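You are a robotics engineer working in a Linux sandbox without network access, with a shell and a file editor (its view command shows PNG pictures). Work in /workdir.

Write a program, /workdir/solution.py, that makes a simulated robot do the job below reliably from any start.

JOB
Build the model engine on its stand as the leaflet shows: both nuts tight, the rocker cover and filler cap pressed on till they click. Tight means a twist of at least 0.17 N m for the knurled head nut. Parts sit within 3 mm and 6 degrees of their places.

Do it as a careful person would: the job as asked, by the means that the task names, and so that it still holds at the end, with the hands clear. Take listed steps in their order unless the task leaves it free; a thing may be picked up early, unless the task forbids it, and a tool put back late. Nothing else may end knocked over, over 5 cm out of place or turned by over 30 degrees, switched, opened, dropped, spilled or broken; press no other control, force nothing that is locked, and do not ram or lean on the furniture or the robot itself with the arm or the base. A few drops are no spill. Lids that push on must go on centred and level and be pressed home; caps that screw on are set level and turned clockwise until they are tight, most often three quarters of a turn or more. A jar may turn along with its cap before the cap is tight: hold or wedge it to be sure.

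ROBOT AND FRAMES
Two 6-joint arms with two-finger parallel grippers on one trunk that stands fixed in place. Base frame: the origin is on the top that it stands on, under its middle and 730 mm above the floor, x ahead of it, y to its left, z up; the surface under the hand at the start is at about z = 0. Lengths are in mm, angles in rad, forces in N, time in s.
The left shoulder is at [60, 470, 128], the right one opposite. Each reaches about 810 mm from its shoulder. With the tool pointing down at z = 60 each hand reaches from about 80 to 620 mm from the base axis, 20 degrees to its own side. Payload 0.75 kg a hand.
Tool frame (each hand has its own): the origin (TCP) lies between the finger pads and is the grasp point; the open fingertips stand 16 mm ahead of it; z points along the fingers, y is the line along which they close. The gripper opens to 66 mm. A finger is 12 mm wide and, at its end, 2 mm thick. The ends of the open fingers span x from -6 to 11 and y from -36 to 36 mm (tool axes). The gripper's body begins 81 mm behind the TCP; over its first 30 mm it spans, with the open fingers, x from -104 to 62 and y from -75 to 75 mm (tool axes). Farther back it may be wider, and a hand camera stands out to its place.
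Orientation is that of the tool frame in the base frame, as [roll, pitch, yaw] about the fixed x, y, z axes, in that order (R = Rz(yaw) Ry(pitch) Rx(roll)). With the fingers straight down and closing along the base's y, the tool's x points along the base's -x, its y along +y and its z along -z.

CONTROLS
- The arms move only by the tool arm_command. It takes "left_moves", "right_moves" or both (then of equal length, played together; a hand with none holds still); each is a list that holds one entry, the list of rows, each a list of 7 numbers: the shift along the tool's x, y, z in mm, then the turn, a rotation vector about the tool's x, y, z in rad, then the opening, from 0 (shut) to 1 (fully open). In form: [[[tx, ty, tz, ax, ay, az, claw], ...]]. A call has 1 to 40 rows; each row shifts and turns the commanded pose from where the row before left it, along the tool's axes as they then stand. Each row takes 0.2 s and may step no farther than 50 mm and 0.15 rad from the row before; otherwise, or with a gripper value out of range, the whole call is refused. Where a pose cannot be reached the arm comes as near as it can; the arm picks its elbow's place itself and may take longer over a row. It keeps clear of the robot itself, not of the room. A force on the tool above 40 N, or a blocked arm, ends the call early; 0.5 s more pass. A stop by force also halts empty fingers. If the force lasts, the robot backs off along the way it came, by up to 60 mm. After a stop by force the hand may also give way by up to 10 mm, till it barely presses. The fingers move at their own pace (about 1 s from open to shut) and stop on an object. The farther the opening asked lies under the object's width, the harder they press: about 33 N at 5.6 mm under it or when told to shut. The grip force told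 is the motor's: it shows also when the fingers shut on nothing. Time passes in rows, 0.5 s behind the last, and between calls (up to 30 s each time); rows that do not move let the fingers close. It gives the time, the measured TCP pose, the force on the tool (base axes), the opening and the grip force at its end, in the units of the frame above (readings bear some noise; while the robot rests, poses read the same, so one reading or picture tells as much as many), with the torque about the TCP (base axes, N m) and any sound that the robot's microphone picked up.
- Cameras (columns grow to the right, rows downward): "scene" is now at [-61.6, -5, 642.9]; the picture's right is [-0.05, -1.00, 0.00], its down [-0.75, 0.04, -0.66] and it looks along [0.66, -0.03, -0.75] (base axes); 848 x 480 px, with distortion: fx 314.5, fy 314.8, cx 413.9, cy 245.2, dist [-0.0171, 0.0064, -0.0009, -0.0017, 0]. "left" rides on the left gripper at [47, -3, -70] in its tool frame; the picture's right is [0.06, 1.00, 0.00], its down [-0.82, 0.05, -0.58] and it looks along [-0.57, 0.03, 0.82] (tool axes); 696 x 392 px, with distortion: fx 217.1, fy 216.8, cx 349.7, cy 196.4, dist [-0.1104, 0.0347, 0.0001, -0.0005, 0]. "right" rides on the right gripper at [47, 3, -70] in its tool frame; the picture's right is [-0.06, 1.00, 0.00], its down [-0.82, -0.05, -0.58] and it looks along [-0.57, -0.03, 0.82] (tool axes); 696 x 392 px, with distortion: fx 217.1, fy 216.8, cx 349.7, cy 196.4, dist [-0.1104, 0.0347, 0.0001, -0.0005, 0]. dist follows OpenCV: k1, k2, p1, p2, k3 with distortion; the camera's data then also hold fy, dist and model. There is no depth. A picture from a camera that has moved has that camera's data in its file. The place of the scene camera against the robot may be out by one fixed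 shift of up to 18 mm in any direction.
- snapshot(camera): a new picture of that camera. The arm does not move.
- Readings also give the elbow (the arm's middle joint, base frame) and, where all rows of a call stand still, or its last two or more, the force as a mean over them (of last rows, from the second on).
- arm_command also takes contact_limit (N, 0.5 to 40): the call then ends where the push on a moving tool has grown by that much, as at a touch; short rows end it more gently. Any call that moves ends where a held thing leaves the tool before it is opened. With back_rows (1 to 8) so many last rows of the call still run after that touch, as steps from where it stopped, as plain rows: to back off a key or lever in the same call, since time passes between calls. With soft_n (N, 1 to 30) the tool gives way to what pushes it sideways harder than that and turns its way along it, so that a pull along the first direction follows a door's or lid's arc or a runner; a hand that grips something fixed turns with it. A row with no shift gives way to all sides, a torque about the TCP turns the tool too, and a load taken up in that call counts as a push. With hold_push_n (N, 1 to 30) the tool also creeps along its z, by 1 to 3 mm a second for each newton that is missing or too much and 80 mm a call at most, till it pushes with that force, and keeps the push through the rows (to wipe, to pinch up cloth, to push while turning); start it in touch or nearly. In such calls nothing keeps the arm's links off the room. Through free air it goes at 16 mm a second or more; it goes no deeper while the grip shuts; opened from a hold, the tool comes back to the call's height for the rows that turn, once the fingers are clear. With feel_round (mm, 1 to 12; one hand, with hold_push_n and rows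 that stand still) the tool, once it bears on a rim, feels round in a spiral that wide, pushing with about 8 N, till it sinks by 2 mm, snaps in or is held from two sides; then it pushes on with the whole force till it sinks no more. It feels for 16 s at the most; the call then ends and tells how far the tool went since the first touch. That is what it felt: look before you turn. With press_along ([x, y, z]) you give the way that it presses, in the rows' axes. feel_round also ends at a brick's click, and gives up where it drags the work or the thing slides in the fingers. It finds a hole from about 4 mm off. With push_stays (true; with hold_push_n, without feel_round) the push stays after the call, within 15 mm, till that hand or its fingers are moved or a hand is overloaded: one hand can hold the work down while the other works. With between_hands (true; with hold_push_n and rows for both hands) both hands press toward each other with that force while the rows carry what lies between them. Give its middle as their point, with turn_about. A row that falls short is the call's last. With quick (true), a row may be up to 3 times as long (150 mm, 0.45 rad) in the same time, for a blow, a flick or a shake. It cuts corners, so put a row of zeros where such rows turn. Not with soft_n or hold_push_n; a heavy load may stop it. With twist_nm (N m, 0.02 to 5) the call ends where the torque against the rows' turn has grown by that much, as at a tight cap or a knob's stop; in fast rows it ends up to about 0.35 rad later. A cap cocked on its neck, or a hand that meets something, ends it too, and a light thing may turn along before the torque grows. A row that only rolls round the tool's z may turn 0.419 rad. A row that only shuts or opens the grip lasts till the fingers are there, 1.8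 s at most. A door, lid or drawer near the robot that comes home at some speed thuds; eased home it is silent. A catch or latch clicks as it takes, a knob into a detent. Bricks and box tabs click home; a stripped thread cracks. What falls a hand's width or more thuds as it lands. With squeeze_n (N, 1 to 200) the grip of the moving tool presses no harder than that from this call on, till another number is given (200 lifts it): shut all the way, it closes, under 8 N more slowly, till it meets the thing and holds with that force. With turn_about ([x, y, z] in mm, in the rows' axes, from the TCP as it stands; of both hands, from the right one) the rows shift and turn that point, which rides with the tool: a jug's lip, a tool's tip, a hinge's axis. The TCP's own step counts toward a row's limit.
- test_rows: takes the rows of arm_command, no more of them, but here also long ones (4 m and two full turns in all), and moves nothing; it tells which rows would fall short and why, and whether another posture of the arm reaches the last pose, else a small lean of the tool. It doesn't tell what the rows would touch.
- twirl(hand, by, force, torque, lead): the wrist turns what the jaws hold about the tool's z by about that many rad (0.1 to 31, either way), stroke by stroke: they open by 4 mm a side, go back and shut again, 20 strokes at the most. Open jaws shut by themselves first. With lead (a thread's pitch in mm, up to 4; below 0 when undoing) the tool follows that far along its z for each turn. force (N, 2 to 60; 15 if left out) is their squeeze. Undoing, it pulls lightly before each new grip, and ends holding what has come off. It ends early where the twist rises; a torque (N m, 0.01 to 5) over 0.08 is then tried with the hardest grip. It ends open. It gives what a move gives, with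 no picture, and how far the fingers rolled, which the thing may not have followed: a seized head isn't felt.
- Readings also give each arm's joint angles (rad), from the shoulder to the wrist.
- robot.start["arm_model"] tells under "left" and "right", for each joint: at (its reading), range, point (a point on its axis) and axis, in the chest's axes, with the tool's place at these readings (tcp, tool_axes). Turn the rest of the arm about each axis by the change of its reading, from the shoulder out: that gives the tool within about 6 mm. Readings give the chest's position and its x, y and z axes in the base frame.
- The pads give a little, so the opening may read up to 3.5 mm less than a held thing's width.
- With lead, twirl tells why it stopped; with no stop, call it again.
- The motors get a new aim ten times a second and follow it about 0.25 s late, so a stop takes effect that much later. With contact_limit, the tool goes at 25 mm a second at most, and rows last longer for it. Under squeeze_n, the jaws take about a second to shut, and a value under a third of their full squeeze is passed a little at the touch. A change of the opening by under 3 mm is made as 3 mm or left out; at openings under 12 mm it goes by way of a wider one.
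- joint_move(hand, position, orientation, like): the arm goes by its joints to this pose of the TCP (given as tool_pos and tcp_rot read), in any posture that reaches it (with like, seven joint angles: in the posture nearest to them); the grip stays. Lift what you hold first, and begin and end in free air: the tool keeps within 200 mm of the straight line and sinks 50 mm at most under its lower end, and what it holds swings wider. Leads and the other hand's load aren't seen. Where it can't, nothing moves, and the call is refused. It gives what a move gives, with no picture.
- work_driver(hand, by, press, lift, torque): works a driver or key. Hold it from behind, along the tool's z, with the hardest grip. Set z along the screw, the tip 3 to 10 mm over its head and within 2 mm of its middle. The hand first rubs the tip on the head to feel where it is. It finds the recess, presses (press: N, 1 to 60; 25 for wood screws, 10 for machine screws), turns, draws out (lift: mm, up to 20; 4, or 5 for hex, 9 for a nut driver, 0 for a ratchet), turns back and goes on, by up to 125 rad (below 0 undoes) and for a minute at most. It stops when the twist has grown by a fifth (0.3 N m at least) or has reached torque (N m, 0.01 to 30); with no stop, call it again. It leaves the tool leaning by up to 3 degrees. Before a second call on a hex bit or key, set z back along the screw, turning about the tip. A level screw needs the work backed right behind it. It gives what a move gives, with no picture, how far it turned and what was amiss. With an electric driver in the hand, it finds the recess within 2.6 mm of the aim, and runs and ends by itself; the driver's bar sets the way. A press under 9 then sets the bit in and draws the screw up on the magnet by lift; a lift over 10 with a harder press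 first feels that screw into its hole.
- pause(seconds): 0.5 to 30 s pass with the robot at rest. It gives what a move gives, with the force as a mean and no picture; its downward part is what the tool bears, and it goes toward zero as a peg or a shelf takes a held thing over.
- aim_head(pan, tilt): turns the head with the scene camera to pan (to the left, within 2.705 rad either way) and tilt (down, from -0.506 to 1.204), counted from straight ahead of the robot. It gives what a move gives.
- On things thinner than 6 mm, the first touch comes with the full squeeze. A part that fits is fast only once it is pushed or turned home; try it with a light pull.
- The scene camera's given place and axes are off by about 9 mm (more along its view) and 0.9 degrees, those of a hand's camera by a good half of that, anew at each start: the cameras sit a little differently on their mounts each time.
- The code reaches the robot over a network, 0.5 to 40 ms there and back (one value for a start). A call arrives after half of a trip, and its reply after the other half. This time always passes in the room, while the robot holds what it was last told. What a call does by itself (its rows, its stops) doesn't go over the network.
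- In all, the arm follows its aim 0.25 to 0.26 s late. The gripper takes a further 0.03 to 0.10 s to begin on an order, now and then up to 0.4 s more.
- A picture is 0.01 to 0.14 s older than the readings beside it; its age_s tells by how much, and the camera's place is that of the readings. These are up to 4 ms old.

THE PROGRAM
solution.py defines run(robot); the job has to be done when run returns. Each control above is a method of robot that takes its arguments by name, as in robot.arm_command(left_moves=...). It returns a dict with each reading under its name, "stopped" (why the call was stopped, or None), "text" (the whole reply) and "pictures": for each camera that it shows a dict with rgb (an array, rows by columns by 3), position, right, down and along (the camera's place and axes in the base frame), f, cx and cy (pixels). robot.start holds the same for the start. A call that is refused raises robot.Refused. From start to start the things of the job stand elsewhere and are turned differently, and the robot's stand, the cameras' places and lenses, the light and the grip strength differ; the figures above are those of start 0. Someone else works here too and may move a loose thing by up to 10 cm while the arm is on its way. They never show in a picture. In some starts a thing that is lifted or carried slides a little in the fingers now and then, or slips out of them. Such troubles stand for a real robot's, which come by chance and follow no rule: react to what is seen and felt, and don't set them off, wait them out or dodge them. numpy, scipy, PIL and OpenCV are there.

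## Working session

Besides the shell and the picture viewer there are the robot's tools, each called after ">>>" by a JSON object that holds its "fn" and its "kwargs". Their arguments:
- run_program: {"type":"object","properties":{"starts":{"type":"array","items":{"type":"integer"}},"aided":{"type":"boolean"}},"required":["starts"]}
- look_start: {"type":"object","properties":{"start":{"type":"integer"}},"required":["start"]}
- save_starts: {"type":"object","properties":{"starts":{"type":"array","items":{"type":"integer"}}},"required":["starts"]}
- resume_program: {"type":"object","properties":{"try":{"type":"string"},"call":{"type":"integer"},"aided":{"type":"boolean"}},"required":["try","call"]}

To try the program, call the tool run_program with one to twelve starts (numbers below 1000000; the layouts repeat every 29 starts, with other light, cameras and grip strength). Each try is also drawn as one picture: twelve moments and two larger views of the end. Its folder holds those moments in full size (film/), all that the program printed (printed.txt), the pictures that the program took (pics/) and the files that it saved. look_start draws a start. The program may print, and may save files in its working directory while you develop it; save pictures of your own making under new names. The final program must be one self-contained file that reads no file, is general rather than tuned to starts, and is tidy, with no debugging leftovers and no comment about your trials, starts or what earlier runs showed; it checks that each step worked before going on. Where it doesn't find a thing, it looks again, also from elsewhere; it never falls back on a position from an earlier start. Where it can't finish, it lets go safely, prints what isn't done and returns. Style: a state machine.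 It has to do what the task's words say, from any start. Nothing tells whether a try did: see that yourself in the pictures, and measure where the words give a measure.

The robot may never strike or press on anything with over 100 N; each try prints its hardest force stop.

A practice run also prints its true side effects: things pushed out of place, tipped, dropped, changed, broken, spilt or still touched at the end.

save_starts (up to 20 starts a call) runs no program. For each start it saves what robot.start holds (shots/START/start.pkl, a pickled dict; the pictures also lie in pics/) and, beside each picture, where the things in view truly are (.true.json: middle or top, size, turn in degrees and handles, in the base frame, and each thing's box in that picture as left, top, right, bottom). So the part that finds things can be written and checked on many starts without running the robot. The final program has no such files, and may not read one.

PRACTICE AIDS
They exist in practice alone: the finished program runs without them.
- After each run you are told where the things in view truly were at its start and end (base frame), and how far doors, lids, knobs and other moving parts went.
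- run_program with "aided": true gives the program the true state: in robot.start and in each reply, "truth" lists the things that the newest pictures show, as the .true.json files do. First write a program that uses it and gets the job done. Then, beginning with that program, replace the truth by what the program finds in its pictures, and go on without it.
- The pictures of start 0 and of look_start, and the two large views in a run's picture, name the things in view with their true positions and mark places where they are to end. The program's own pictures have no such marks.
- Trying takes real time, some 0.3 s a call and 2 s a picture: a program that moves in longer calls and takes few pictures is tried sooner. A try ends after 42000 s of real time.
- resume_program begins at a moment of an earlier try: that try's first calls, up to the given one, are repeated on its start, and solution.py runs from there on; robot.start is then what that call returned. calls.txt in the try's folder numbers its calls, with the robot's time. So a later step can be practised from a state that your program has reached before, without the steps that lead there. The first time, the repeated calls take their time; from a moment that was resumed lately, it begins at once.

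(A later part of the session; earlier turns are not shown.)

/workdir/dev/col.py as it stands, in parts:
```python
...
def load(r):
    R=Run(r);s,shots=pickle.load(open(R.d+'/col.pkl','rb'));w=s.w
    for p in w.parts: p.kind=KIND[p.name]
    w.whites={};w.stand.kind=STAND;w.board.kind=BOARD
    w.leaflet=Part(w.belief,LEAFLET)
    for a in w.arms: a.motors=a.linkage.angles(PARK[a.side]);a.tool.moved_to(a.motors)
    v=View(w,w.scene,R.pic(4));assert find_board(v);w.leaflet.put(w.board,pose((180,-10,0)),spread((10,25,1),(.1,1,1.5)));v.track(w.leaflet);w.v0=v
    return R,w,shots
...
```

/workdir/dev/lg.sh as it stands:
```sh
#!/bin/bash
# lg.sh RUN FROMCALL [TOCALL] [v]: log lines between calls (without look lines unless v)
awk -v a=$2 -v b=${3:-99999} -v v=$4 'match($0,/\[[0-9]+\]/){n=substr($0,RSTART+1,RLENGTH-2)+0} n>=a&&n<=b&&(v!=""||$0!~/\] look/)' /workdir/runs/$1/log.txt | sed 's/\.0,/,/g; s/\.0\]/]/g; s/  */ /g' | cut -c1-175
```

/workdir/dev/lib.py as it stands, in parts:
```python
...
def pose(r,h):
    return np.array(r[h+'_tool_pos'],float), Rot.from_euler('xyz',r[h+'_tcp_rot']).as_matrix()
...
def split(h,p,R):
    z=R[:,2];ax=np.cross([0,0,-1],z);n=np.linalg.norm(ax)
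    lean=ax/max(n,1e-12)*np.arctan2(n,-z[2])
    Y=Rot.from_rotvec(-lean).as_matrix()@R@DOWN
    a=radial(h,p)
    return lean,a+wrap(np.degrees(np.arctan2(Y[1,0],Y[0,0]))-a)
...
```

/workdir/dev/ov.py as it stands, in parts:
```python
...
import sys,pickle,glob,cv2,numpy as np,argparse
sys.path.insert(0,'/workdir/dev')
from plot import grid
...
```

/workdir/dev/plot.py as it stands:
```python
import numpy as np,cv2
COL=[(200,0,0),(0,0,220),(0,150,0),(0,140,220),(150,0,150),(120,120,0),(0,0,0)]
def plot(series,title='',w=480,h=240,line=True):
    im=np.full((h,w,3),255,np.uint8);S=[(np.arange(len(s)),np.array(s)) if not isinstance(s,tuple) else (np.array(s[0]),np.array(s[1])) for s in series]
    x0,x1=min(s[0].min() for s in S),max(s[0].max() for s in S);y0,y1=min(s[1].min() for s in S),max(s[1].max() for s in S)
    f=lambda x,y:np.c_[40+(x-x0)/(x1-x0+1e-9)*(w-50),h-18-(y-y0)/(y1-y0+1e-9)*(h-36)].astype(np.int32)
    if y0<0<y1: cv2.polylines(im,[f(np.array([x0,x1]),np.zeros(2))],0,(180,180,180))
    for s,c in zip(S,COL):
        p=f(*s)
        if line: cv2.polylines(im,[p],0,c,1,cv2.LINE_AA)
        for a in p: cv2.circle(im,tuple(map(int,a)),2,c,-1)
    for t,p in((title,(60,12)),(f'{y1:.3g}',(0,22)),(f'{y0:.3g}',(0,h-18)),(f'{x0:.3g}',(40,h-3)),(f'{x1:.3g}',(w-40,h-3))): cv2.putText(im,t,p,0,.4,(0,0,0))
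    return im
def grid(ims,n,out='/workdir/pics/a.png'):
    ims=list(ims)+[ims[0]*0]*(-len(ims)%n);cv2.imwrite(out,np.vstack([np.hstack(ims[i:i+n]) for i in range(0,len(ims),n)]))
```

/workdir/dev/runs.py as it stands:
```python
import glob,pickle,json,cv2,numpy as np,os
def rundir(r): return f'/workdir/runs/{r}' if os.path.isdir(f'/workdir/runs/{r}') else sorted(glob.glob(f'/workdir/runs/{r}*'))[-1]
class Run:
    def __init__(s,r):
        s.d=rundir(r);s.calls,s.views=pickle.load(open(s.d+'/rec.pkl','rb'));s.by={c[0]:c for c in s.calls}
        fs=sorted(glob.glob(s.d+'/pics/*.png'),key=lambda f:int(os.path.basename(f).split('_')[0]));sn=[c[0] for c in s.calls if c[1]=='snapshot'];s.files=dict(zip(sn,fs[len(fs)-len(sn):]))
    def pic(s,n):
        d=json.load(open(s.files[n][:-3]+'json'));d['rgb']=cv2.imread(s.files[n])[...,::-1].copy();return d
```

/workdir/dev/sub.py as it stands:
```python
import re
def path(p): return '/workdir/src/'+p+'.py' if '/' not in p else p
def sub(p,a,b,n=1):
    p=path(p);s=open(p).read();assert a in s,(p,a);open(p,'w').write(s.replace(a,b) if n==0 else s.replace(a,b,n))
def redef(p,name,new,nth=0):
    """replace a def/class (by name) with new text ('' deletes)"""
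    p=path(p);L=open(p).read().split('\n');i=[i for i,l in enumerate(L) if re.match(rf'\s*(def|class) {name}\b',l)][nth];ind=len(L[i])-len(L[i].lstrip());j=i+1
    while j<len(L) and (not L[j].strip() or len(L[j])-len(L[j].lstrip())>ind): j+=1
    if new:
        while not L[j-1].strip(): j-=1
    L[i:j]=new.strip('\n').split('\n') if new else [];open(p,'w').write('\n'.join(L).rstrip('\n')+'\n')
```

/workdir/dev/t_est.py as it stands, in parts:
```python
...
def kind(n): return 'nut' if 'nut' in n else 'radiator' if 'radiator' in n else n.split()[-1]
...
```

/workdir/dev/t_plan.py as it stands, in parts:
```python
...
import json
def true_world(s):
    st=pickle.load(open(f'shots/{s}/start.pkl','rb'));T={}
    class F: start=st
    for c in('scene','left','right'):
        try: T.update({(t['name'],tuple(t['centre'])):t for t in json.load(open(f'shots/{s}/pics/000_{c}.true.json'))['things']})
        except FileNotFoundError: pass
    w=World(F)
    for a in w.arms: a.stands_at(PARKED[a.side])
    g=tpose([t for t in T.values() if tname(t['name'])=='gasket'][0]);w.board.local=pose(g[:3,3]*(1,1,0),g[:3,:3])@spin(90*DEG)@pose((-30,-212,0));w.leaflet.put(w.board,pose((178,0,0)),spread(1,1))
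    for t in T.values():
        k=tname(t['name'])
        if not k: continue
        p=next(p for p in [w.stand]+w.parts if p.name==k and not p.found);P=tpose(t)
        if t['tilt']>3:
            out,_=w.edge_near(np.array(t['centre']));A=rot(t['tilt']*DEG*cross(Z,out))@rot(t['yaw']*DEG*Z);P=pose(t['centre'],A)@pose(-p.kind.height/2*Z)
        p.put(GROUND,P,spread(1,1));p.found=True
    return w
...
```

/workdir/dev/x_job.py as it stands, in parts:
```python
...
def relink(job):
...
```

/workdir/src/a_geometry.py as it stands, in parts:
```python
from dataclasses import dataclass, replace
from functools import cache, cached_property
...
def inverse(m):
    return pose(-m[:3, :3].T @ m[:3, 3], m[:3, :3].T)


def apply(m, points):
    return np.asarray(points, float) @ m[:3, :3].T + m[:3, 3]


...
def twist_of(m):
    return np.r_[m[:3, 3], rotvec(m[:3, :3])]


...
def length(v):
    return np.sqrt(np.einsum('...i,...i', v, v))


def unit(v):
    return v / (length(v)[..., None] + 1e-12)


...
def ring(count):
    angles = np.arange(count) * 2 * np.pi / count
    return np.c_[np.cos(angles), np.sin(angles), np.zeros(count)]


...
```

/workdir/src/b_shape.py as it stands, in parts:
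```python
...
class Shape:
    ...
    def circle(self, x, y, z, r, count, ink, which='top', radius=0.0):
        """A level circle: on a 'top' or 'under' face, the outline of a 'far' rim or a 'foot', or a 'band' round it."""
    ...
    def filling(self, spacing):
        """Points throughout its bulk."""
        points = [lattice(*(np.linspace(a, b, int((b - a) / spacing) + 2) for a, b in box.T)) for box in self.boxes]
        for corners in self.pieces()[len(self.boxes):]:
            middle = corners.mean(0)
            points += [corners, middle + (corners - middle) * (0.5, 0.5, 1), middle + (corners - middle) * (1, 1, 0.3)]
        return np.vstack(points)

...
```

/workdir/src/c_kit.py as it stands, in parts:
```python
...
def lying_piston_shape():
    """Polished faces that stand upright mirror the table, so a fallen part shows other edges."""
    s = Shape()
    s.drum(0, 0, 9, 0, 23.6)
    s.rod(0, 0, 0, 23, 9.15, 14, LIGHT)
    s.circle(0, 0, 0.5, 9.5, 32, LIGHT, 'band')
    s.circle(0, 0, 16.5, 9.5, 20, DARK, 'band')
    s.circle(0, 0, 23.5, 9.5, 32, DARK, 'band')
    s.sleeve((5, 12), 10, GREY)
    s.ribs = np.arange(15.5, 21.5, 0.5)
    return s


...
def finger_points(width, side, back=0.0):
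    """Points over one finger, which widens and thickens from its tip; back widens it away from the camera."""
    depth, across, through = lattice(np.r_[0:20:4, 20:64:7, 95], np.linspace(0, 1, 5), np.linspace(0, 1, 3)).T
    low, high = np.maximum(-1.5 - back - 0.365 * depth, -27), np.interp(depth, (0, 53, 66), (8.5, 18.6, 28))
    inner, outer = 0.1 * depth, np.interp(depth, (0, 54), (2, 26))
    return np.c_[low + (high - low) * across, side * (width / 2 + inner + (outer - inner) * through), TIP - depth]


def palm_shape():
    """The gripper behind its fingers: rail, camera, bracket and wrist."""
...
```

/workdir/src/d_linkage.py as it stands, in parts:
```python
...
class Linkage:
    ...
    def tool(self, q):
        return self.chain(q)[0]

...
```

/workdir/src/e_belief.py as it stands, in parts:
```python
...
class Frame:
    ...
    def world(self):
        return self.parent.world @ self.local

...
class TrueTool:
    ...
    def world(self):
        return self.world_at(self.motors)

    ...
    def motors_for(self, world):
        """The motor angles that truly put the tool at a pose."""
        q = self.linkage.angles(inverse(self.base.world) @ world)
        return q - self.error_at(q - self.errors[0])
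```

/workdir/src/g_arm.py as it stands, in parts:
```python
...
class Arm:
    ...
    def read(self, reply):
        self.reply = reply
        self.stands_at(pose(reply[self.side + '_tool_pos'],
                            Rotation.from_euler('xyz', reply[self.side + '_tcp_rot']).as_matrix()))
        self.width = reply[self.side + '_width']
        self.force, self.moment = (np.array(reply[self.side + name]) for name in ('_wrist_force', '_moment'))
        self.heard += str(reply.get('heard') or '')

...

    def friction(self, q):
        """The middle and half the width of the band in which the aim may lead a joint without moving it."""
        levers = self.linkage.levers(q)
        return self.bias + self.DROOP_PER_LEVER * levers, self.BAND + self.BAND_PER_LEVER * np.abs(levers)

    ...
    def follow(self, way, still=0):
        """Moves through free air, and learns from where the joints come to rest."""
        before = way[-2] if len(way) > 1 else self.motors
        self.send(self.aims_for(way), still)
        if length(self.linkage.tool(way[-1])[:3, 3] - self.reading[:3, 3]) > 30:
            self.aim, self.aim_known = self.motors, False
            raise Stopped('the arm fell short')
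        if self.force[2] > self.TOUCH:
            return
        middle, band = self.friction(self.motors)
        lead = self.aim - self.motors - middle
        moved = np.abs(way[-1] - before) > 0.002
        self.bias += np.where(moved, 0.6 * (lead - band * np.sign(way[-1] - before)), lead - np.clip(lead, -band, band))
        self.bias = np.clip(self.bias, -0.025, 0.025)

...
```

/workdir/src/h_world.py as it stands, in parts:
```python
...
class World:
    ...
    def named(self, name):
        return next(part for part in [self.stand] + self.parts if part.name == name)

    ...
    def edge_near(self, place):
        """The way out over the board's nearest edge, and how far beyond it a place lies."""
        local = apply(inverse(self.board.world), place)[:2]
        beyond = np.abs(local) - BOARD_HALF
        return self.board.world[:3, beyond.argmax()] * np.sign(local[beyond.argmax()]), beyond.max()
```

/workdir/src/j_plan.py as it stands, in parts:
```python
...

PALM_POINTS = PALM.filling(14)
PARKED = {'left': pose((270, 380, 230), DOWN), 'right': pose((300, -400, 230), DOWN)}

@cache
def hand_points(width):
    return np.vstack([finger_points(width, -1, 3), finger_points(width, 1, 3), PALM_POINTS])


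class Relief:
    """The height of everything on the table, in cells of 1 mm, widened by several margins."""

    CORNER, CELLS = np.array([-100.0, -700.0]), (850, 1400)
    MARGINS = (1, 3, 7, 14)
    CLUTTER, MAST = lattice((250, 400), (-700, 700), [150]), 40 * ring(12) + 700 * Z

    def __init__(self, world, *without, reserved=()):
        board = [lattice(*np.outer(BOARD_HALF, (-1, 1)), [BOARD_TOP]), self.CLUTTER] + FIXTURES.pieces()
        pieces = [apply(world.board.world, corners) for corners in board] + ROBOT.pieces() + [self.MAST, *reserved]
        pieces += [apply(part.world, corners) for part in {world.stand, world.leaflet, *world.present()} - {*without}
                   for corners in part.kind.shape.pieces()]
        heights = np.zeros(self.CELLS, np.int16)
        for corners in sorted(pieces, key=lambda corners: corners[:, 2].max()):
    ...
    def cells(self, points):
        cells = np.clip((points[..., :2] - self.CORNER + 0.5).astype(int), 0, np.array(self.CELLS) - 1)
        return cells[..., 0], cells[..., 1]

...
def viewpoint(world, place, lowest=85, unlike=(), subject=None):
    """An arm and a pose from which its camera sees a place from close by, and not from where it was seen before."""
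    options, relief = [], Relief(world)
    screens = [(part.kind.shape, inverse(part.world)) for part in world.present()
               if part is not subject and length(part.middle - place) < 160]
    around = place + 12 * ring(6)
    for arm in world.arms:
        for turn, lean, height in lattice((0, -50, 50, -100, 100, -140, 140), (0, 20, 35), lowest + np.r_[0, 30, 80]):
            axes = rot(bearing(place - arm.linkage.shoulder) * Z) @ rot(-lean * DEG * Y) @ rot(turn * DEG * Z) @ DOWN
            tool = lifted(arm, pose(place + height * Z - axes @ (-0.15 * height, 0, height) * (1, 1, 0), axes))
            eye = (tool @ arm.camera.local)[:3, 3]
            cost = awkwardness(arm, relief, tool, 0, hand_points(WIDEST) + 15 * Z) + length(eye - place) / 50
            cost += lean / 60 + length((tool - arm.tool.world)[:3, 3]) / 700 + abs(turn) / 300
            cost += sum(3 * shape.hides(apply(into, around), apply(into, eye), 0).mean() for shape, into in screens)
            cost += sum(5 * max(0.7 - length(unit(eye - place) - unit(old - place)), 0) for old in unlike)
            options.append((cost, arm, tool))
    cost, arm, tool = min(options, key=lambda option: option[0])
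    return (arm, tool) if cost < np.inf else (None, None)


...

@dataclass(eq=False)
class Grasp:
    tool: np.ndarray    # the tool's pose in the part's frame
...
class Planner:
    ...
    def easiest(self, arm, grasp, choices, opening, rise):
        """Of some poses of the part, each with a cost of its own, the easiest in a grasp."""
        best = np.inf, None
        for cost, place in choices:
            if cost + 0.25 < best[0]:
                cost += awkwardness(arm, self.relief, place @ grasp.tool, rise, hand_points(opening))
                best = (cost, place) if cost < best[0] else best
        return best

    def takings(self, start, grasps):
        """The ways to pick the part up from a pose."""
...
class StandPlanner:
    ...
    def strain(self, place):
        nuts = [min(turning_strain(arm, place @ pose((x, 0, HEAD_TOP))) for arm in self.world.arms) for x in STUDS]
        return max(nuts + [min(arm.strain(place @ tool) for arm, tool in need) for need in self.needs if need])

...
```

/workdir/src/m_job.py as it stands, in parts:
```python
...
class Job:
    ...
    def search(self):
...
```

```bash
cd /workdir; cat > /tmp/b.py <<'E'
exec(open('/tmp/a.py').read().split('for name,sel')[0])
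S=[d for d in D if abs(d[1][1,3])>170];M=np.array([d[1] for d in S]);y=np.array([d[2] for d in S]);sg=np.array([1 if d[0]=='left' else -1 for d in S]);M[:,1,3]-=470*sg
H=hand_points(66)[::2];nf=len(finger_points(66,1));W=np.einsum('nij,kj->nki',M[:,:3,:3],H)+M[:,None,:3,3]
keep=length(W-(70,0,30)).min(1)<150;W,y=W[keep],y[keep];print(len(y),y.sum());W[...,1]=abs(W[...,1])
def box(p): return length(np.maximum(W-p[:3],0)).min(1)-p[3]
def cyl(p): return np.hypot(np.maximum(length(W[...,:2]-(p[0],0))-p[1],0),np.maximum(W[...,2]-p[2],0)).min(1)-p[3]
def sph(p): return length(W-(p[0],0,p[1])).min(1)-p[2]
for nm,f,p0 in (('box',box,[140,80,70,20]),('cyl',cyl,[60,90,70,20]),('sph',sph,[70,30,100]),('box+cyl',lambda p:np.minimum(box(p),cyl(p[4:])),[150,90,30,20,60,60,140,20])):
    p0=np.array(p0,float);r=minimize(lambda p:np.logaddexp(0,f(p)*(2*y-1)/2).sum()+1e-3*((p-p0)**2).sum(),p0,method='BFGS',options=dict(maxiter=60));d=f(r.x);print(nm,round(r.fun,1),r.x,((d<0)!=y).sum(),np.sort(d[y])[-4:],np.sort(d[~y])[:4])
E
OMP_NUM_THREADS=1 python3 /tmp/b.py;  python3 - <<'E'
import pickle,re
O=pickle.load(open('/workdir/runs/026_start1/tests.pkl','rb'))
print(sorted(float(x) for o in O for x in re.findall(r'body; short by ([\d.]+) mm',o[3]['text']))[::6])
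E
```

```text
536 144
box 174.6 [91.2 21.9 34.  85.4] 54 [ 9.1 12.2 13.8 18.2] [-17.5 -14.8 -12.8 -11.6]
cyl 208.3 [ 67.6 103.   85.6   4.1] 47 [21.6 23.1 36.3 42.4] [-4.1 -4.1 -4.1 -4.1]
sph 173.0 [ 66.9  13.  119.3] 59 [ 7.2  8.9 10.  10.6] [-14.  -13.3 -12.8 -10.4]
box+cyl 112.4 [114.3  39.6  42.9  59.6  38.   52.  128.3  12.3] 43 [ 4.   5.4  6.2 10.1] [-15.6 -10.9 -10.8 -10.7]
[3.0, 4.0, 5.0, 6.0, 7.0, 8.0, 10.0, 11.0, 12.0, 13.0, 14.0, 15.0, 16.0, 18.0, 19.0, 20.0, 23.0, 24.0, 25.0, 25.0, 26.0, 29.0, 31.0, 32.0, 33.0, 41.0, 60.0]
```

```bash
cd /workdir; cat src/e_belief.py src/b_shape.py
```

```text
from d_linkage import *
# ----------------------------------------------------------------------------
# Belief: one Kalman filter over the arms' errors, the cameras' mounts and the parts
# ----------------------------------------------------------------------------

STATES = 192


def spread(shift, turn):
    """Standard deviations of a twist from mm and degrees, each one number or three."""
    return np.r_[np.broadcast_to(shift, 3), np.broadcast_to(turn, 3) * DEG]


class Belief:
    def __init__(self):
        self.cover = np.zeros((STATES, STATES))
        self.members = []

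    def enrol(self, member, count):
        first = self.members[-1].slots.stop if self.members else 0
        self.members.append(member)
        return slice(first, first + count)

    def forget(self, slots, sigma):
        self.cover[slots] = self.cover[:, slots] = 0
        self.cover[slots, slots] = np.diag(np.square(sigma))

    def between(self, outer, inner):
        """The pose of one frame in another, and its twist for a change of each state."""
        (a, da), (b, db) = outer.locate(), inner.locate()
        relative = inverse(a) @ b
        return relative, db - adjoint(inverse(relative)) @ da

    def doubt(self, outer, inner):
        slope = self.between(outer, inner)[1]
        return slope @ self.cover @ slope.T

    def update(self, slope, weight, pull):
        """Takes in a measurement of slope @ state, given as its weight and weight @ innovation."""
        gain = self.cover @ slope.T @ np.linalg.inv(np.eye(len(pull)) + weight @ slope @ self.cover @ slope.T)
        change = gain @ pull
        self.cover -= gain @ weight @ (slope @ self.cover)
        self.cover = (self.cover + self.cover.T) / 2
        for member in self.members:
            member.correct(change[member.slots])


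class Ground:
    world = np.eye(4)

    def locate(self):
        return self.world, np.zeros((6, STATES))

    def relax(self):
        pass


GROUND = Ground()


class Frame:
    """An uncertain pose that rides on another frame."""

    def __init__(self, belief, parent=GROUND, local=np.eye(4), sigma=np.zeros(6)):
        self.belief, self.slots = belief, belief.enrol(self, 6)
        self.put(parent, local, sigma)

    def put(self, parent, local, sigma):
        self.parent, self.local = parent, local
        self.belief.forget(self.slots, sigma)

    def correct(self, change):
        self.local = self.local @ nudge(change)

    @property
    def world(self):
        return self.parent.world @ self.local

    def locate(self):
        outer, slope = self.parent.locate()
        slope = adjoint(inverse(self.local)) @ slope
        slope[:, self.slots] += np.eye(6)
        return outer @ self.local, slope

    def hand_to(self, parent):
        self.local, slope = self.belief.between(parent, self)
        self.parent = parent
        carry = np.eye(STATES)
        carry[self.slots] = slope
        self.belief.cover = carry @ self.belief.cover @ carry.T

    def loosen(self, sigma, about=np.eye(4)):
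        """Allows for a move since it was last seen, along and about the axes of a pose in its own frame."""
        root = adjoint(about) * sigma
        self.belief.cover[self.slots, self.slots] += root @ root.T

    def pin(self, outer, relative, sigma, about=np.eye(4)):
        """Takes in that it stands at a pose in another frame, to within sigma."""
        now, slope = self.belief.between(outer, self)
        weight = np.diag(1 / np.square(sigma))
        self.belief.update(adjoint(inverse(about)) @ slope, weight,
                           weight @ twist_of(inverse(now @ about) @ relative @ about))


class Oversize:
    """By what share a part looks larger than its shape, and so nearer than it is."""

    def __init__(self, belief, sigma):
        self.belief, self.slots, self.sigma, self.share = belief, belief.enrol(self, 1), sigma, 0.0
        self.loosen()

    def loosen(self, by=1.0):
        self.belief.cover[self.slots, self.slots] += (by * self.sigma) ** 2

    def correct(self, change):
        self.share += change[0]


class TrueTool:
    """Where the fingers really are: the motors' angles plus fixed offsets, sag under gravity and play."""

    OFFSET = np.array([1.2, 1.2, 1.5, 2.5, 2.5, 2.5]) * DEG
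    SAG = np.array([0, 0.3, 0.4, 1.0, 1.0, 0]) * DEG
    PLAY = np.array([0.05, 0.05, 0.07, 0.2, 0.2, 0.12]) * DEG

    def __init__(self, belief, linkage):
        self.belief, self.linkage = belief, linkage
        self.base = Frame(belief, sigma=spread(0.7, 0.1))
        self.slots = belief.enrol(self, 18)
        self.errors, self.motors = np.zeros((3, 6)), np.zeros(6)
        belief.forget(self.slots, np.r_[self.OFFSET, self.SAG, self.PLAY])

    def correct(self, change):
        self.errors += change.reshape(3, 6)

    def moved_to(self, motors):
        if np.abs(motors - self.motors).max() > 1e-6:
            self.motors, self.errors[2] = motors, 0
            self.belief.forget(slice(self.slots.stop - 6, self.slots.stop), self.PLAY)

    def relax(self):
        """Lets the errors be learnt afresh to some degree."""
        self.belief.cover[self.slots, self.slots] += np.diag(np.r_[0.1 * self.OFFSET, 0.1 * self.SAG, self.PLAY] ** 2)

    def error_at(self, q):
        return self.errors[0] + self.errors[1] * self.linkage.levers(q) + self.errors[2]

    def world_at(self, motors):
        return self.base.world @ self.linkage.tool(motors + self.error_at(motors))

    @property
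    def world(self):
        return self.world_at(self.motors)

    def locate(self):
        q = self.motors + self.error_at(self.motors)
        tool, jacobian = self.linkage.tool(q), self.linkage.jacobian(q)
        base, slope = self.base.locate()
        slope = adjoint(inverse(tool)) @ slope
        slope[:, self.slots] = np.hstack([jacobian, jacobian * self.linkage.levers(self.motors), jacobian])
        return base @ tool, slope

    def motors_for(self, world):
        """The motor angles that truly put the tool at a pose."""
        q = self.linkage.angles(inverse(self.base.world) @ world)
        return q - self.error_at(q - self.errors[0])
from a_geometry import *
# ----------------------------------------------------------------------------
# Shapes: the edges by which a part is found in a picture, and its bulk
# ----------------------------------------------------------------------------

LIGHT, DARK, RED, YELLOW, BLUE, NOT_GREEN, ANY = range(7)
INKS = np.array([[.33, .33, .33], [-.33, -.33, -.33], [1, -1, 0], [.5, .5, -1], [-1, 0, 1], [.7, -.9, .7],
                 [.33, .33, .33]])
GREY, SCARLET, COPPER, BROWN, BRASS, NAVY = np.array(
    [[0, 0, 0], [24, -12, -12], [17, -3, -14], [8, -2, -6], [14, 7, -21], [-16, -3, 19]]) / 100


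class Shape:
    """Edge points run anticlockwise round a face, which has more of their ink than what lies outside.

    A point counts where its face is turned to the camera and its back face is not.
    An edge with a radius is the outline of a rod or a rounded corner about that line.
    """

    def __init__(self):
        self.rows, self.paints = np.zeros((0, 15)), np.zeros((0, 9))
        self.boxes, self.drums, self.ribs = [], [], None

    def points(self, places, tangents, ink, face=NIL, back=NIL, radius=0.0):
        rows = np.zeros((len(places), 15))
        rows[:, 0:3], rows[:, 3:6], rows[:, 6:9], rows[:, 9:12] = places, tangents, face, back
        rows[:, 12:] = radius, ink, len(self.rows)
        self.rows = np.vstack([self.rows, rows])

    def line(self, a, b, count, ink, **how):
        a, b = np.array(a, float), np.array(b, float)
        self.points(a + np.outer(np.linspace(0, 1, count + 2)[1:-1], b - a), unit(b - a), ink, **how)

    def circle(self, x, y, z, r, count, ink, which='top', radius=0.0):
        """A level circle: on a 'top' or 'under' face, the outline of a 'far' rim or a 'foot', or a 'band' round it."""
        out, sign = ring(count), 1 if which in ('top', 'far') else -1
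        places, tangents = (x, y, z - sign * radius) + out * (r - radius), cross(Z, out)
        if which in ('top', 'under'):
            self.points(places, sign * tangents, ink, sign * Z)
        elif which == 'band':
            self.points(places, tangents, ink, out)
        else:
            self.points(places, sign * tangents, ink, sign * Z, out, radius)
            self.points(places, -sign * tangents, ink, out, sign * Z, radius)

    def patch(self, places, normals, tint):
        """Points of its surface that have a tint."""
        self.paints = np.vstack([self.paints, np.hstack(np.broadcast_arrays(places, normals, tint))])

    def sleeve(self, heights, r, tint):
        for z in heights:
            self.patch(z * Z + r * ring(12), ring(12), tint)

    def rod(self, x, y, z0, z1, r, count, ink):
        self.line((x, y, z0), (x, y, z1), count, ink, radius=r)
        self.line((x, y, z1), (x, y, z0), count, ink, radius=r)

    def rectangle(self, x0, x1, y0, y1, z, counts, ink, which='top', radius=0.0):
        """A level rectangle, of the same three kinds as a circle."""
        z += radius if which == 'foot' else -radius
        x0, x1, y0, y1 = x0 + radius, x1 - radius, y0 + radius, y1 - radius
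        corners = [(x0, y0, z), (x1, y0, z), (x1, y1, z), (x0, y1, z)]
        for i, out in enumerate((-Y, X, Y, -X)):
            a, b = corners[i], corners[(i + 1) % 4]
            if which == 'foot':
                self.line(a, b, counts[i % 2], ink, face=out, radius=radius)
            else:
                self.line(a, b, counts[i % 2], ink, face=Z, back=out if which == 'far' else NIL, radius=radius)

    def uprights(self, x0, x1, y0, y1, z0, z1, count, ink, radius=0.0):
        """The upright edges of a box, where they are its outline."""
        x0, x1, y0, y1 = x0 + radius, x1 - radius, y0 + radius, y1 - radius
        sides = (-X, -Y, X, Y, -X)
        for i, (x, y) in enumerate([(x0, y0), (x1, y0), (x1, y1), (x0, y1)]):
            self.line((x, y, z0), (x, y, z1), count, ink, face=sides[i], back=sides[i + 1], radius=radius)
            self.line((x, y, z1), (x, y, z0), count, ink, face=sides[i + 1], back=sides[i], radius=radius)

    def box(self, x0, x1, y0, y1, z0, z1):
        self.boxes.append(np.array([[x0, y0, z0], [x1, y1, z1]], float))

    def drum(self, x, y, r, z0, z1):
        self.drums.append((x, y, r, z0, z1))

    def pieces(self):
        """The corners of each convex piece of its bulk."""
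        return ([lattice(*box.T) for box in self.boxes]
                + [np.vstack([(x, y, z) + r * ring(16) for z in (z0, z1)]) for x, y, r, z0, z1 in self.drums])

    @cached_property
    def corners(self):
        return np.vstack(self.pieces())

    def filling(self, spacing):
        """Points throughout its bulk."""
        points = [lattice(*(np.linspace(a, b, int((b - a) / spacing) + 2) for a, b in box.T)) for box in self.boxes]
        for corners in self.pieces()[len(self.boxes):]:
            middle = corners.mean(0)
            points += [corners, middle + (corners - middle) * (0.5, 0.5, 1), middle + (corners - middle) * (1, 1, 0.3)]
        return np.vstack(points)

    def edges(self, eye):
        """The edge points as seen from the eye, and which of them are turned to it."""
        places, tangents, radius = self.rows[:, 0:3], self.rows[:, 3:6], self.rows[:, 12:13]
        view = eye - places
        across = view - tangents * (view * tangents).sum(1)[:, None]
        sine = np.minimum(radius / length(across)[:, None], 1)
        out = unit(cross(tangents, across)) * np.sqrt(1 - sine ** 2) + unit(across) * sine
        face, back = ((unit(view) * self.rows[:, i:i + 3]).sum(1) for i in (6, 9))
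        shown = ((face > 0.05) | ~self.rows[:, 6:9].any(1)) & (back <= 0.05) & (length(across) > 0.2 * length(view))
        return places + radius * out, shown

    def hides(self, points, eye, grow):
        """Which points lie behind or in this shape's bulk, grown by a margin."""
        ray = eye - points
        ray[np.abs(ray) < 1e-9] = 1e-9
        hidden = np.zeros(len(points), bool)
        for low, high in self.boxes:
            t0, t1 = (low - grow - points) / ray, (high + grow - points) / ray
            hidden |= np.maximum(np.minimum(t0, t1).max(1), 0) < np.minimum(np.maximum(t0, t1).min(1), 1)
        for x, y, r, z0, z1 in self.drums:
            off = points[:, :2] - (x, y)
            a, b = (ray[:, :2] ** 2).sum(1), (off * ray[:, :2]).sum(1)
            root = np.sqrt(np.maximum(b * b - a * ((off * off).sum(1) - (r + grow) ** 2), 0))
            t0, t1 = (z0 - grow - points[:, 2]) / ray[:, 2], (z1 + grow - points[:, 2]) / ray[:, 2]
            enter = np.maximum(np.maximum((-b - root) / a, np.minimum(t0, t1)), 0)
            hidden |= enter < np.minimum(np.minimum((root - b) / a, np.maximum(t0, t1)), 1)
        return hidden
```

```bash
cd /workdir; dev/lg.sh 025_start11 27 | grep -v "sight\|inspect\|ADOPT"; grep "ADOPT rocker\|ADOPT piston" runs/025_start11/log.txt | cut -c1-170; dev/lg.sh 025_start22 55 | grep -v "sight\|inspect\|ADOPT"; python3 dev/ov.py 025_start11 72-90 -z 2.2 -p piston -c 4 -s 300
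```

```text
== [27] t=62 real=78 SEARCH radiator 
== [56] t=111 real=139 CHOOSE radiator 
== [56] t=111 real=152 PICK radiator me [389.8 -53.6 39. ] z9.0 y-69.5 T0.1 | true [390, -51, 70] [9, 130] y-69.0 T0
 move stand right cost 2.9 mounts False lean [10, 10] goal [378.5 -75.2 9. ] T0
== [66] t=133 real=175 DRAG radiator me [390.2 -52.9 39.4] z9.4 y-69.3 T0.2 | true [390, -51, 70] [9, 130] y-69.0 T0
 drag F3 [-14.6 -14.7 -0. ] [-0.7 -0.8 -0.1] [ 8.5 8. -1. ]
== [70] t=139 real=190 CHOOSE radiator me [375.7 -65.9 39. ] z9.0 y-69.7 T0.3 | true [376, -64, 70] [9, 130] y-69.0 T0
== [70] t=139 real=192 PICK radiator me [410.4 352.7 12.1] z11.6 y79.5 T87.4 | true [406, 353, 10] [-4, 24] y-9.0 T90
 move piston left cost 4.4 mounts False lean [42, 45] goal [ 250.5 -187.1 8.9] T0
== [82] t=155 real=208 SET_DOWN radiator me [409.9 351.8 41.7] z41.2 y88.2 T88.0 | true [407, 353, 45] [31, 60] y-12.0 T90
 sink 4.0 F0 -> 0.4 [-231.3 -350.4 -0.6] [-2.1 4.8 3. ]
 sink 3.4 F0 -> 0.5 [-231.1 -350.9 -0.6] [-1.7 5.9 5.1]
== [90] t=169 real=233 CHOOSE radiator me [ 247.6 -188.2 20.9] z8.9 y-90.3 T0.0 | true [248, -185, 21] [9, 33] y140.0 T0
NO MOVE rocker cover
TILTED rocker cover me [ 406.9 -438.6 15.5] z7.1 y-33.2 T11.7 | true [410, -437, 19] [0, 38] y-33.0 T12
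MISSING []
== [90] t=169 real=234 FINISH radiator me [ 247.6 -188.2 20.9] z8.9 y-90.3 T0.0 | true [248, -185, 21] [9, 33] y140.0 T0
Given up (). Not done: radiator, oil filter, block, piston, piston, piston, piston, gasket, head, nut, nut, rocker cover, filler cap, exhaust stack, air cleaner
END 91 174.1 238 41
  ADOPT rocker cover 0.75 True me [ 415.9 -435.7   11.9] z3.5 y-31.7 T10.6 | true [410.0, -436.0, 19.0] [0.0, 38.0] y-33.0 T12
  ADOPT piston 0.61 True me [409.6 352.3  12.1] z11.6 y79.5 T87.4 | true [406.0, 353.0, 10.0] [-4.0, 24.0] y-9.0 T90
  ADOPT piston 0.74 True me [354.9 275.2  21. ] z9.0 y1.9 T0.0 | true [352.0, 277.0, 21.0] [9.0, 33.0] y-47.0 T0
  ADOPT piston 0.73 True me [325.4 103.8  20.9] z8.9 y-1.3 T0.0 | true [323.0, 106.0, 21.0] [9.0, 33.0] y-124.0 T0
  ADOPT piston 0.75 True me [218.9  45.7  20.9] z8.9 y1.0 T0.0 | true [217.0, 47.0, 21.0] [9.0, 33.0] y153.0 T0
== [58] t=118 real=146 CHOOSE radiator 
== [58] t=118 real=149 PICK radiator me [ 179.3 -314.6 11.5] z7.2 y176.8 T52.6 | true [189, -314, 10] [-6, 27] y-69.0 T54
 move nut right cost 3.3 mounts False lean [8, 45] goal [ 239.3 -389.6 9. ] T0
== [69] t=131 real=165 SET_DOWN radiator me [ 180. -316. 46.9] z42.6 y176.7 T52.0 | true [190, -315, 45] [29, 62] y-68.0 T54
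 sink 4.0 F0 -> 1.9 [ -42.5 -344.8 0.3] [-3.9 0.5 13. ]
 sink 4.0 F0 -> 1.7 [ -42.3 -344.8 0.3] [-8. 0.7 22.4]
== [77] t=144 real=186 CHOOSE radiator me [ 239.9 -389.6 16.1] z9.1 y-51.4 T0.1 | true [250, -388, 16] [9, 23] y69.0 T0
MISSING []
== [77] t=144 real=186 FINISH radiator me [ 239.9 -389.6 16.1] z9.1 y-51.4 T0.1 | true [250, -388, 16] [9, 23] y69.0 T0
Given up (). Not done: radiator, oil filter, block, piston, piston, piston, piston, gasket, head, nut, nut, rocker cover, filler cap, exhaust stack, air cleaner
END 78 149.8 191 28
```

View /workdir/pics/a.png

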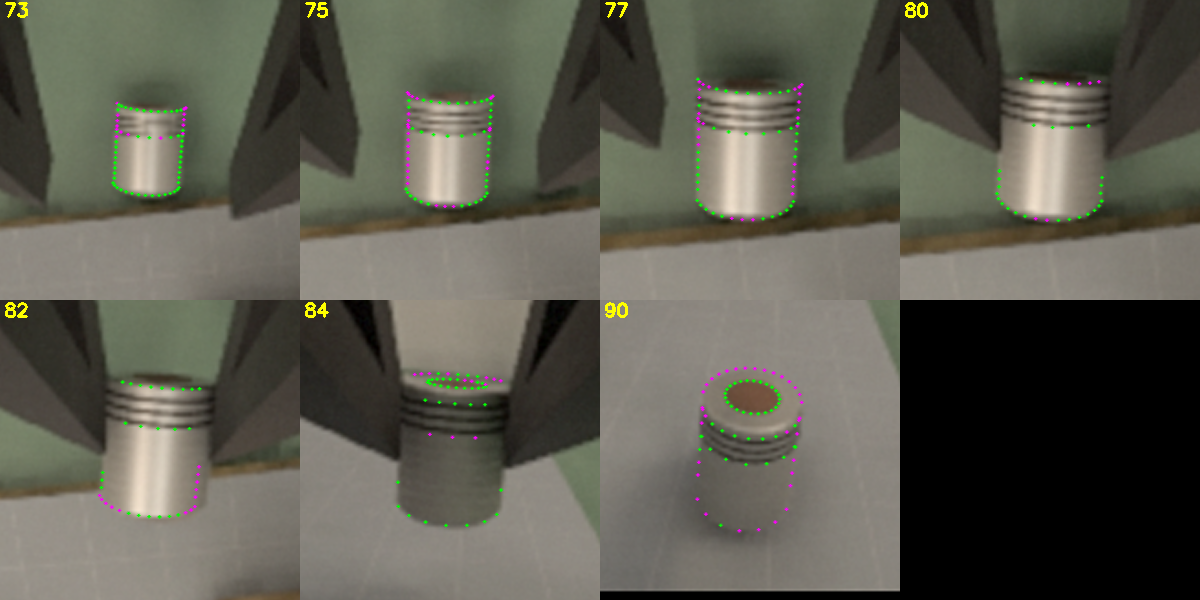

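```bash
cd /workdir; cat > /tmp/e.py <<'E'
import sys; sys.path[:0]=['/workdir/dev']
from sub import *
sub('a_geometry','from dataclasses import','import re\nfrom dataclasses import')
sub('g_arm','''    def friction(self, q):''','''    def may_go(self, world):
        """Asks the robot about a pose near the arm's own foot, which it keeps clear of by itself."""
        to_foot = self.linkage.shoulder * (1, 1, 0.1) - apply(world, hand_points(WIDEST))
        to_foot = to_foot[length(to_foot).argmin()]
        if not 105 < length(to_foot) < 150:
            return length(to_foot) >= 150
        goal = self.tool.motors_for(pose(4 * unit(to_foot)) @ world)
        way = [self.linkage.tool(q) for q in np.linspace(self.aim, goal, 10)]
        rows = [twist_of(inverse(a) @ b).tolist() + [self.claw] for a, b in zip(way, way[1:])]
        verdict = self.robot.test_rows(**{self.side + '_moves': [rows]})['text']
        return not re.search(rf'short: row [\\d, ]*{len(rows)} ', verdict)

    def friction(self, q):''')
sub('g_arm',"self.reading[:3, 3]) > 30:","self.reading[:3, 3]) > 18:")
sub('j_plan','''PALM_POINTS = PALM.filling(14)
''','')
sub('j_plan','''@cache
def hand_points(width):
    return np.vstack([finger_points(width, -1, 3), finger_points(width, 1, 3), PALM_POINTS])


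''','')
sub('c_kit','''@dataclass(eq=False)
class Kind:''','''@cache
def hand_points(width):
    return np.vstack([finger_points(width, -1, 3), finger_points(width, 1, 3), palm_shape().filling(14)])


@dataclass(eq=False)
class Kind:''')
sub('j_plan','40 * ring(12) + 700 * Z','55 * ring(12) + 700 * Z')
sub('j_plan','''                best = (cost, place) if cost < best[0] else best
''','''                if cost < best[0] and arm.may_go(place @ grasp.tool):
                    best = cost, place
''')
sub('j_plan','''    cost, arm, tool = min(options, key=lambda option: option[0])
    return (arm, tool) if cost < np.inf else (None, None)
''','''    options.sort(key=lambda option: option[0])
    return next(((arm, tool) for cost, arm, tool in options if cost < np.inf and arm.may_go(tool)), (None, None))
''')
sub('c_kit','''    s.rod(0, 0, 0, 23, 9.15, 14, LIGHT)
''','''    s.rod(0, 0, 0, 23, 9.4, 14, LIGHT)
''')
sub('c_kit','''    s.circle(0, 0, 23.5, 9.5, 32, DARK, 'band')
''','''    s.circle(0, 0, 23.5, 9.5, 32, DARK, 'band')
    s.rows[-32:, 9:12] = Z
    s.circle(0, 0, 23.4, 5.46, 24, DARK)
''')
sub('/workdir/dev/t_plan.py','def true_world','''def may_go(s,T):
    W=apply(T,hand_points(66))-s.linkage.shoulder*Y;W[:,1]=abs(W[:,1])
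    return min(length(np.maximum(W-(114,40,43),0)).min()-59.6,np.hypot(np.maximum(length(W[:,:2]-(38,0))-52,0),np.maximum(W[:,2]-128,0)).min()-12)>4
Arm.may_go=may_go
def load(run,n):
    import x_job
    job,name=pickle.load(open(f'/workdir/runs/{run}/ck/{n}.pkl','rb'));x_job.relink(job);return job
def true_world''')
E
python3 /tmp/e.py; cat > /tmp/a.py <<'E'
import sys; sys.path[:0]=['/workdir/dev','/workdir/src']
from t_plan import *
job=load('025_start11',90);w=job.world;p=w.named('rocker cover');pl=Planner(w,p,w.stand.world@pose(107.5*Z))
print(p.world[:3,2]*10,len(list(pl.takings(p.world,pl.grasps))))
for g in pl.grasps[:3]:
  for t in p.kind.alike:
    T=p.world@t@g.tool;P=apply(T,hand_points(48));c=P[:,2]-pl.relief.maps[0][pl.relief.cells(P)];print(w.arms[1].strain(T),c.min(),P[c.argmin()],w.edge_near(P[c.argmin()])[1])
E
python3 /tmp/a.py;  (OMP_NUM_THREADS=1 python3 dev/t_plan.py 0 1 2 6 7 8 9 10 > /tmp/p1 2>&1 & OMP_NUM_THREADS=1 python3 dev/t_plan.py 12 16 17 19 20 21 22 27 28 > /tmp/p2 2>&1; wait); cat /tmp/p1 /tmp/p2
```

```text
[-0.  -2.   9.8] 9
0.0 4.43397465264173 [ 426.1 -421.8   13.4] -7.129455091178784
0.434604079309572 4.543742770058795 [ 425.2 -421.3   13.5] -7.6661495028242825
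0.0 4.20495275095414 [ 425.2 -421.2   13.2] -7.7428906096947685
0.1024811993886634 5.519708430170102 [ 415.3 -414.7   14.5] -14.171187298371137
0.0 5.581618379103755 [ 416.1 -415.2   14.6] -13.607284990116568
0.6241304852729581 4.483063686019555 [ 424.4 -420.7   13.5] -8.236069936613717
0 ilter:r4.5/30
1 iston:T90l5.3/40,52>r0.5/0 iston:T90l4.5/38,52>r0.5/0
2 MOVE piston 3s left 1.1 [40. 78.] -3 MOVE stand 2s right 6.7 [-21.   36.4] -24 nut:T180r9.8/38,52>T90l4.0/45,45>r0.7/0
6 MOVE stand 5s right 4.3 [-21.   36.4] -24 iston:T90l4.2/45,45>l1.0/10 iston:T90l8.1/22,22>T90l4.2/45,45>l1.2/0
7 MOVE stand 7s right 3.7 [-19.3  -5.2] -24 ilter:T90l5.6/45,45>l2.2/20
8 ilter:T90l7.9/15,15>T90l5.0/45,45>l1.9/10
9 iston:T90l4.0/38,52>r0.5/0 iston:T90l4.5/38,52>r0.5/0
10 iator:l3.6/40 ilter:l4.3/0,0>r3.4/0 iston:T90l4.4/45,45>l1.2/10
12 iston:T90r7.2/0,0>T90r3.6/45,45>r0.5/0 eaner:T25r2.0/10,15>r1.0/10
16 MOVE stand 5s right 3.6 [-42.   0.] 0 iston:T90r5.7/33,53>r0.5/0 eaner:T14r2.0/6,8>r1.1/10
17 iston:T90l4.5/38,52>r0.5/0
19 iston:T90l4.4/38,52>r0.5/0
20 MOVE stand 5s right 5.3 [-40.6  10.9] 12 ilter:l3.0/0,0>r2.0/20 stack:T90r5.4/47,45>r1.4/10
21 MOVE stand 6s left 4.7 [-40.6  10.9] 0 cover:T10r1.7/10,0>r0.7/0
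22 ilter:l3.3/0 nut:T54r3.1/9,45>r0.7/0
27
28 iston:T90l5.1/40,52>l0.7/0
```

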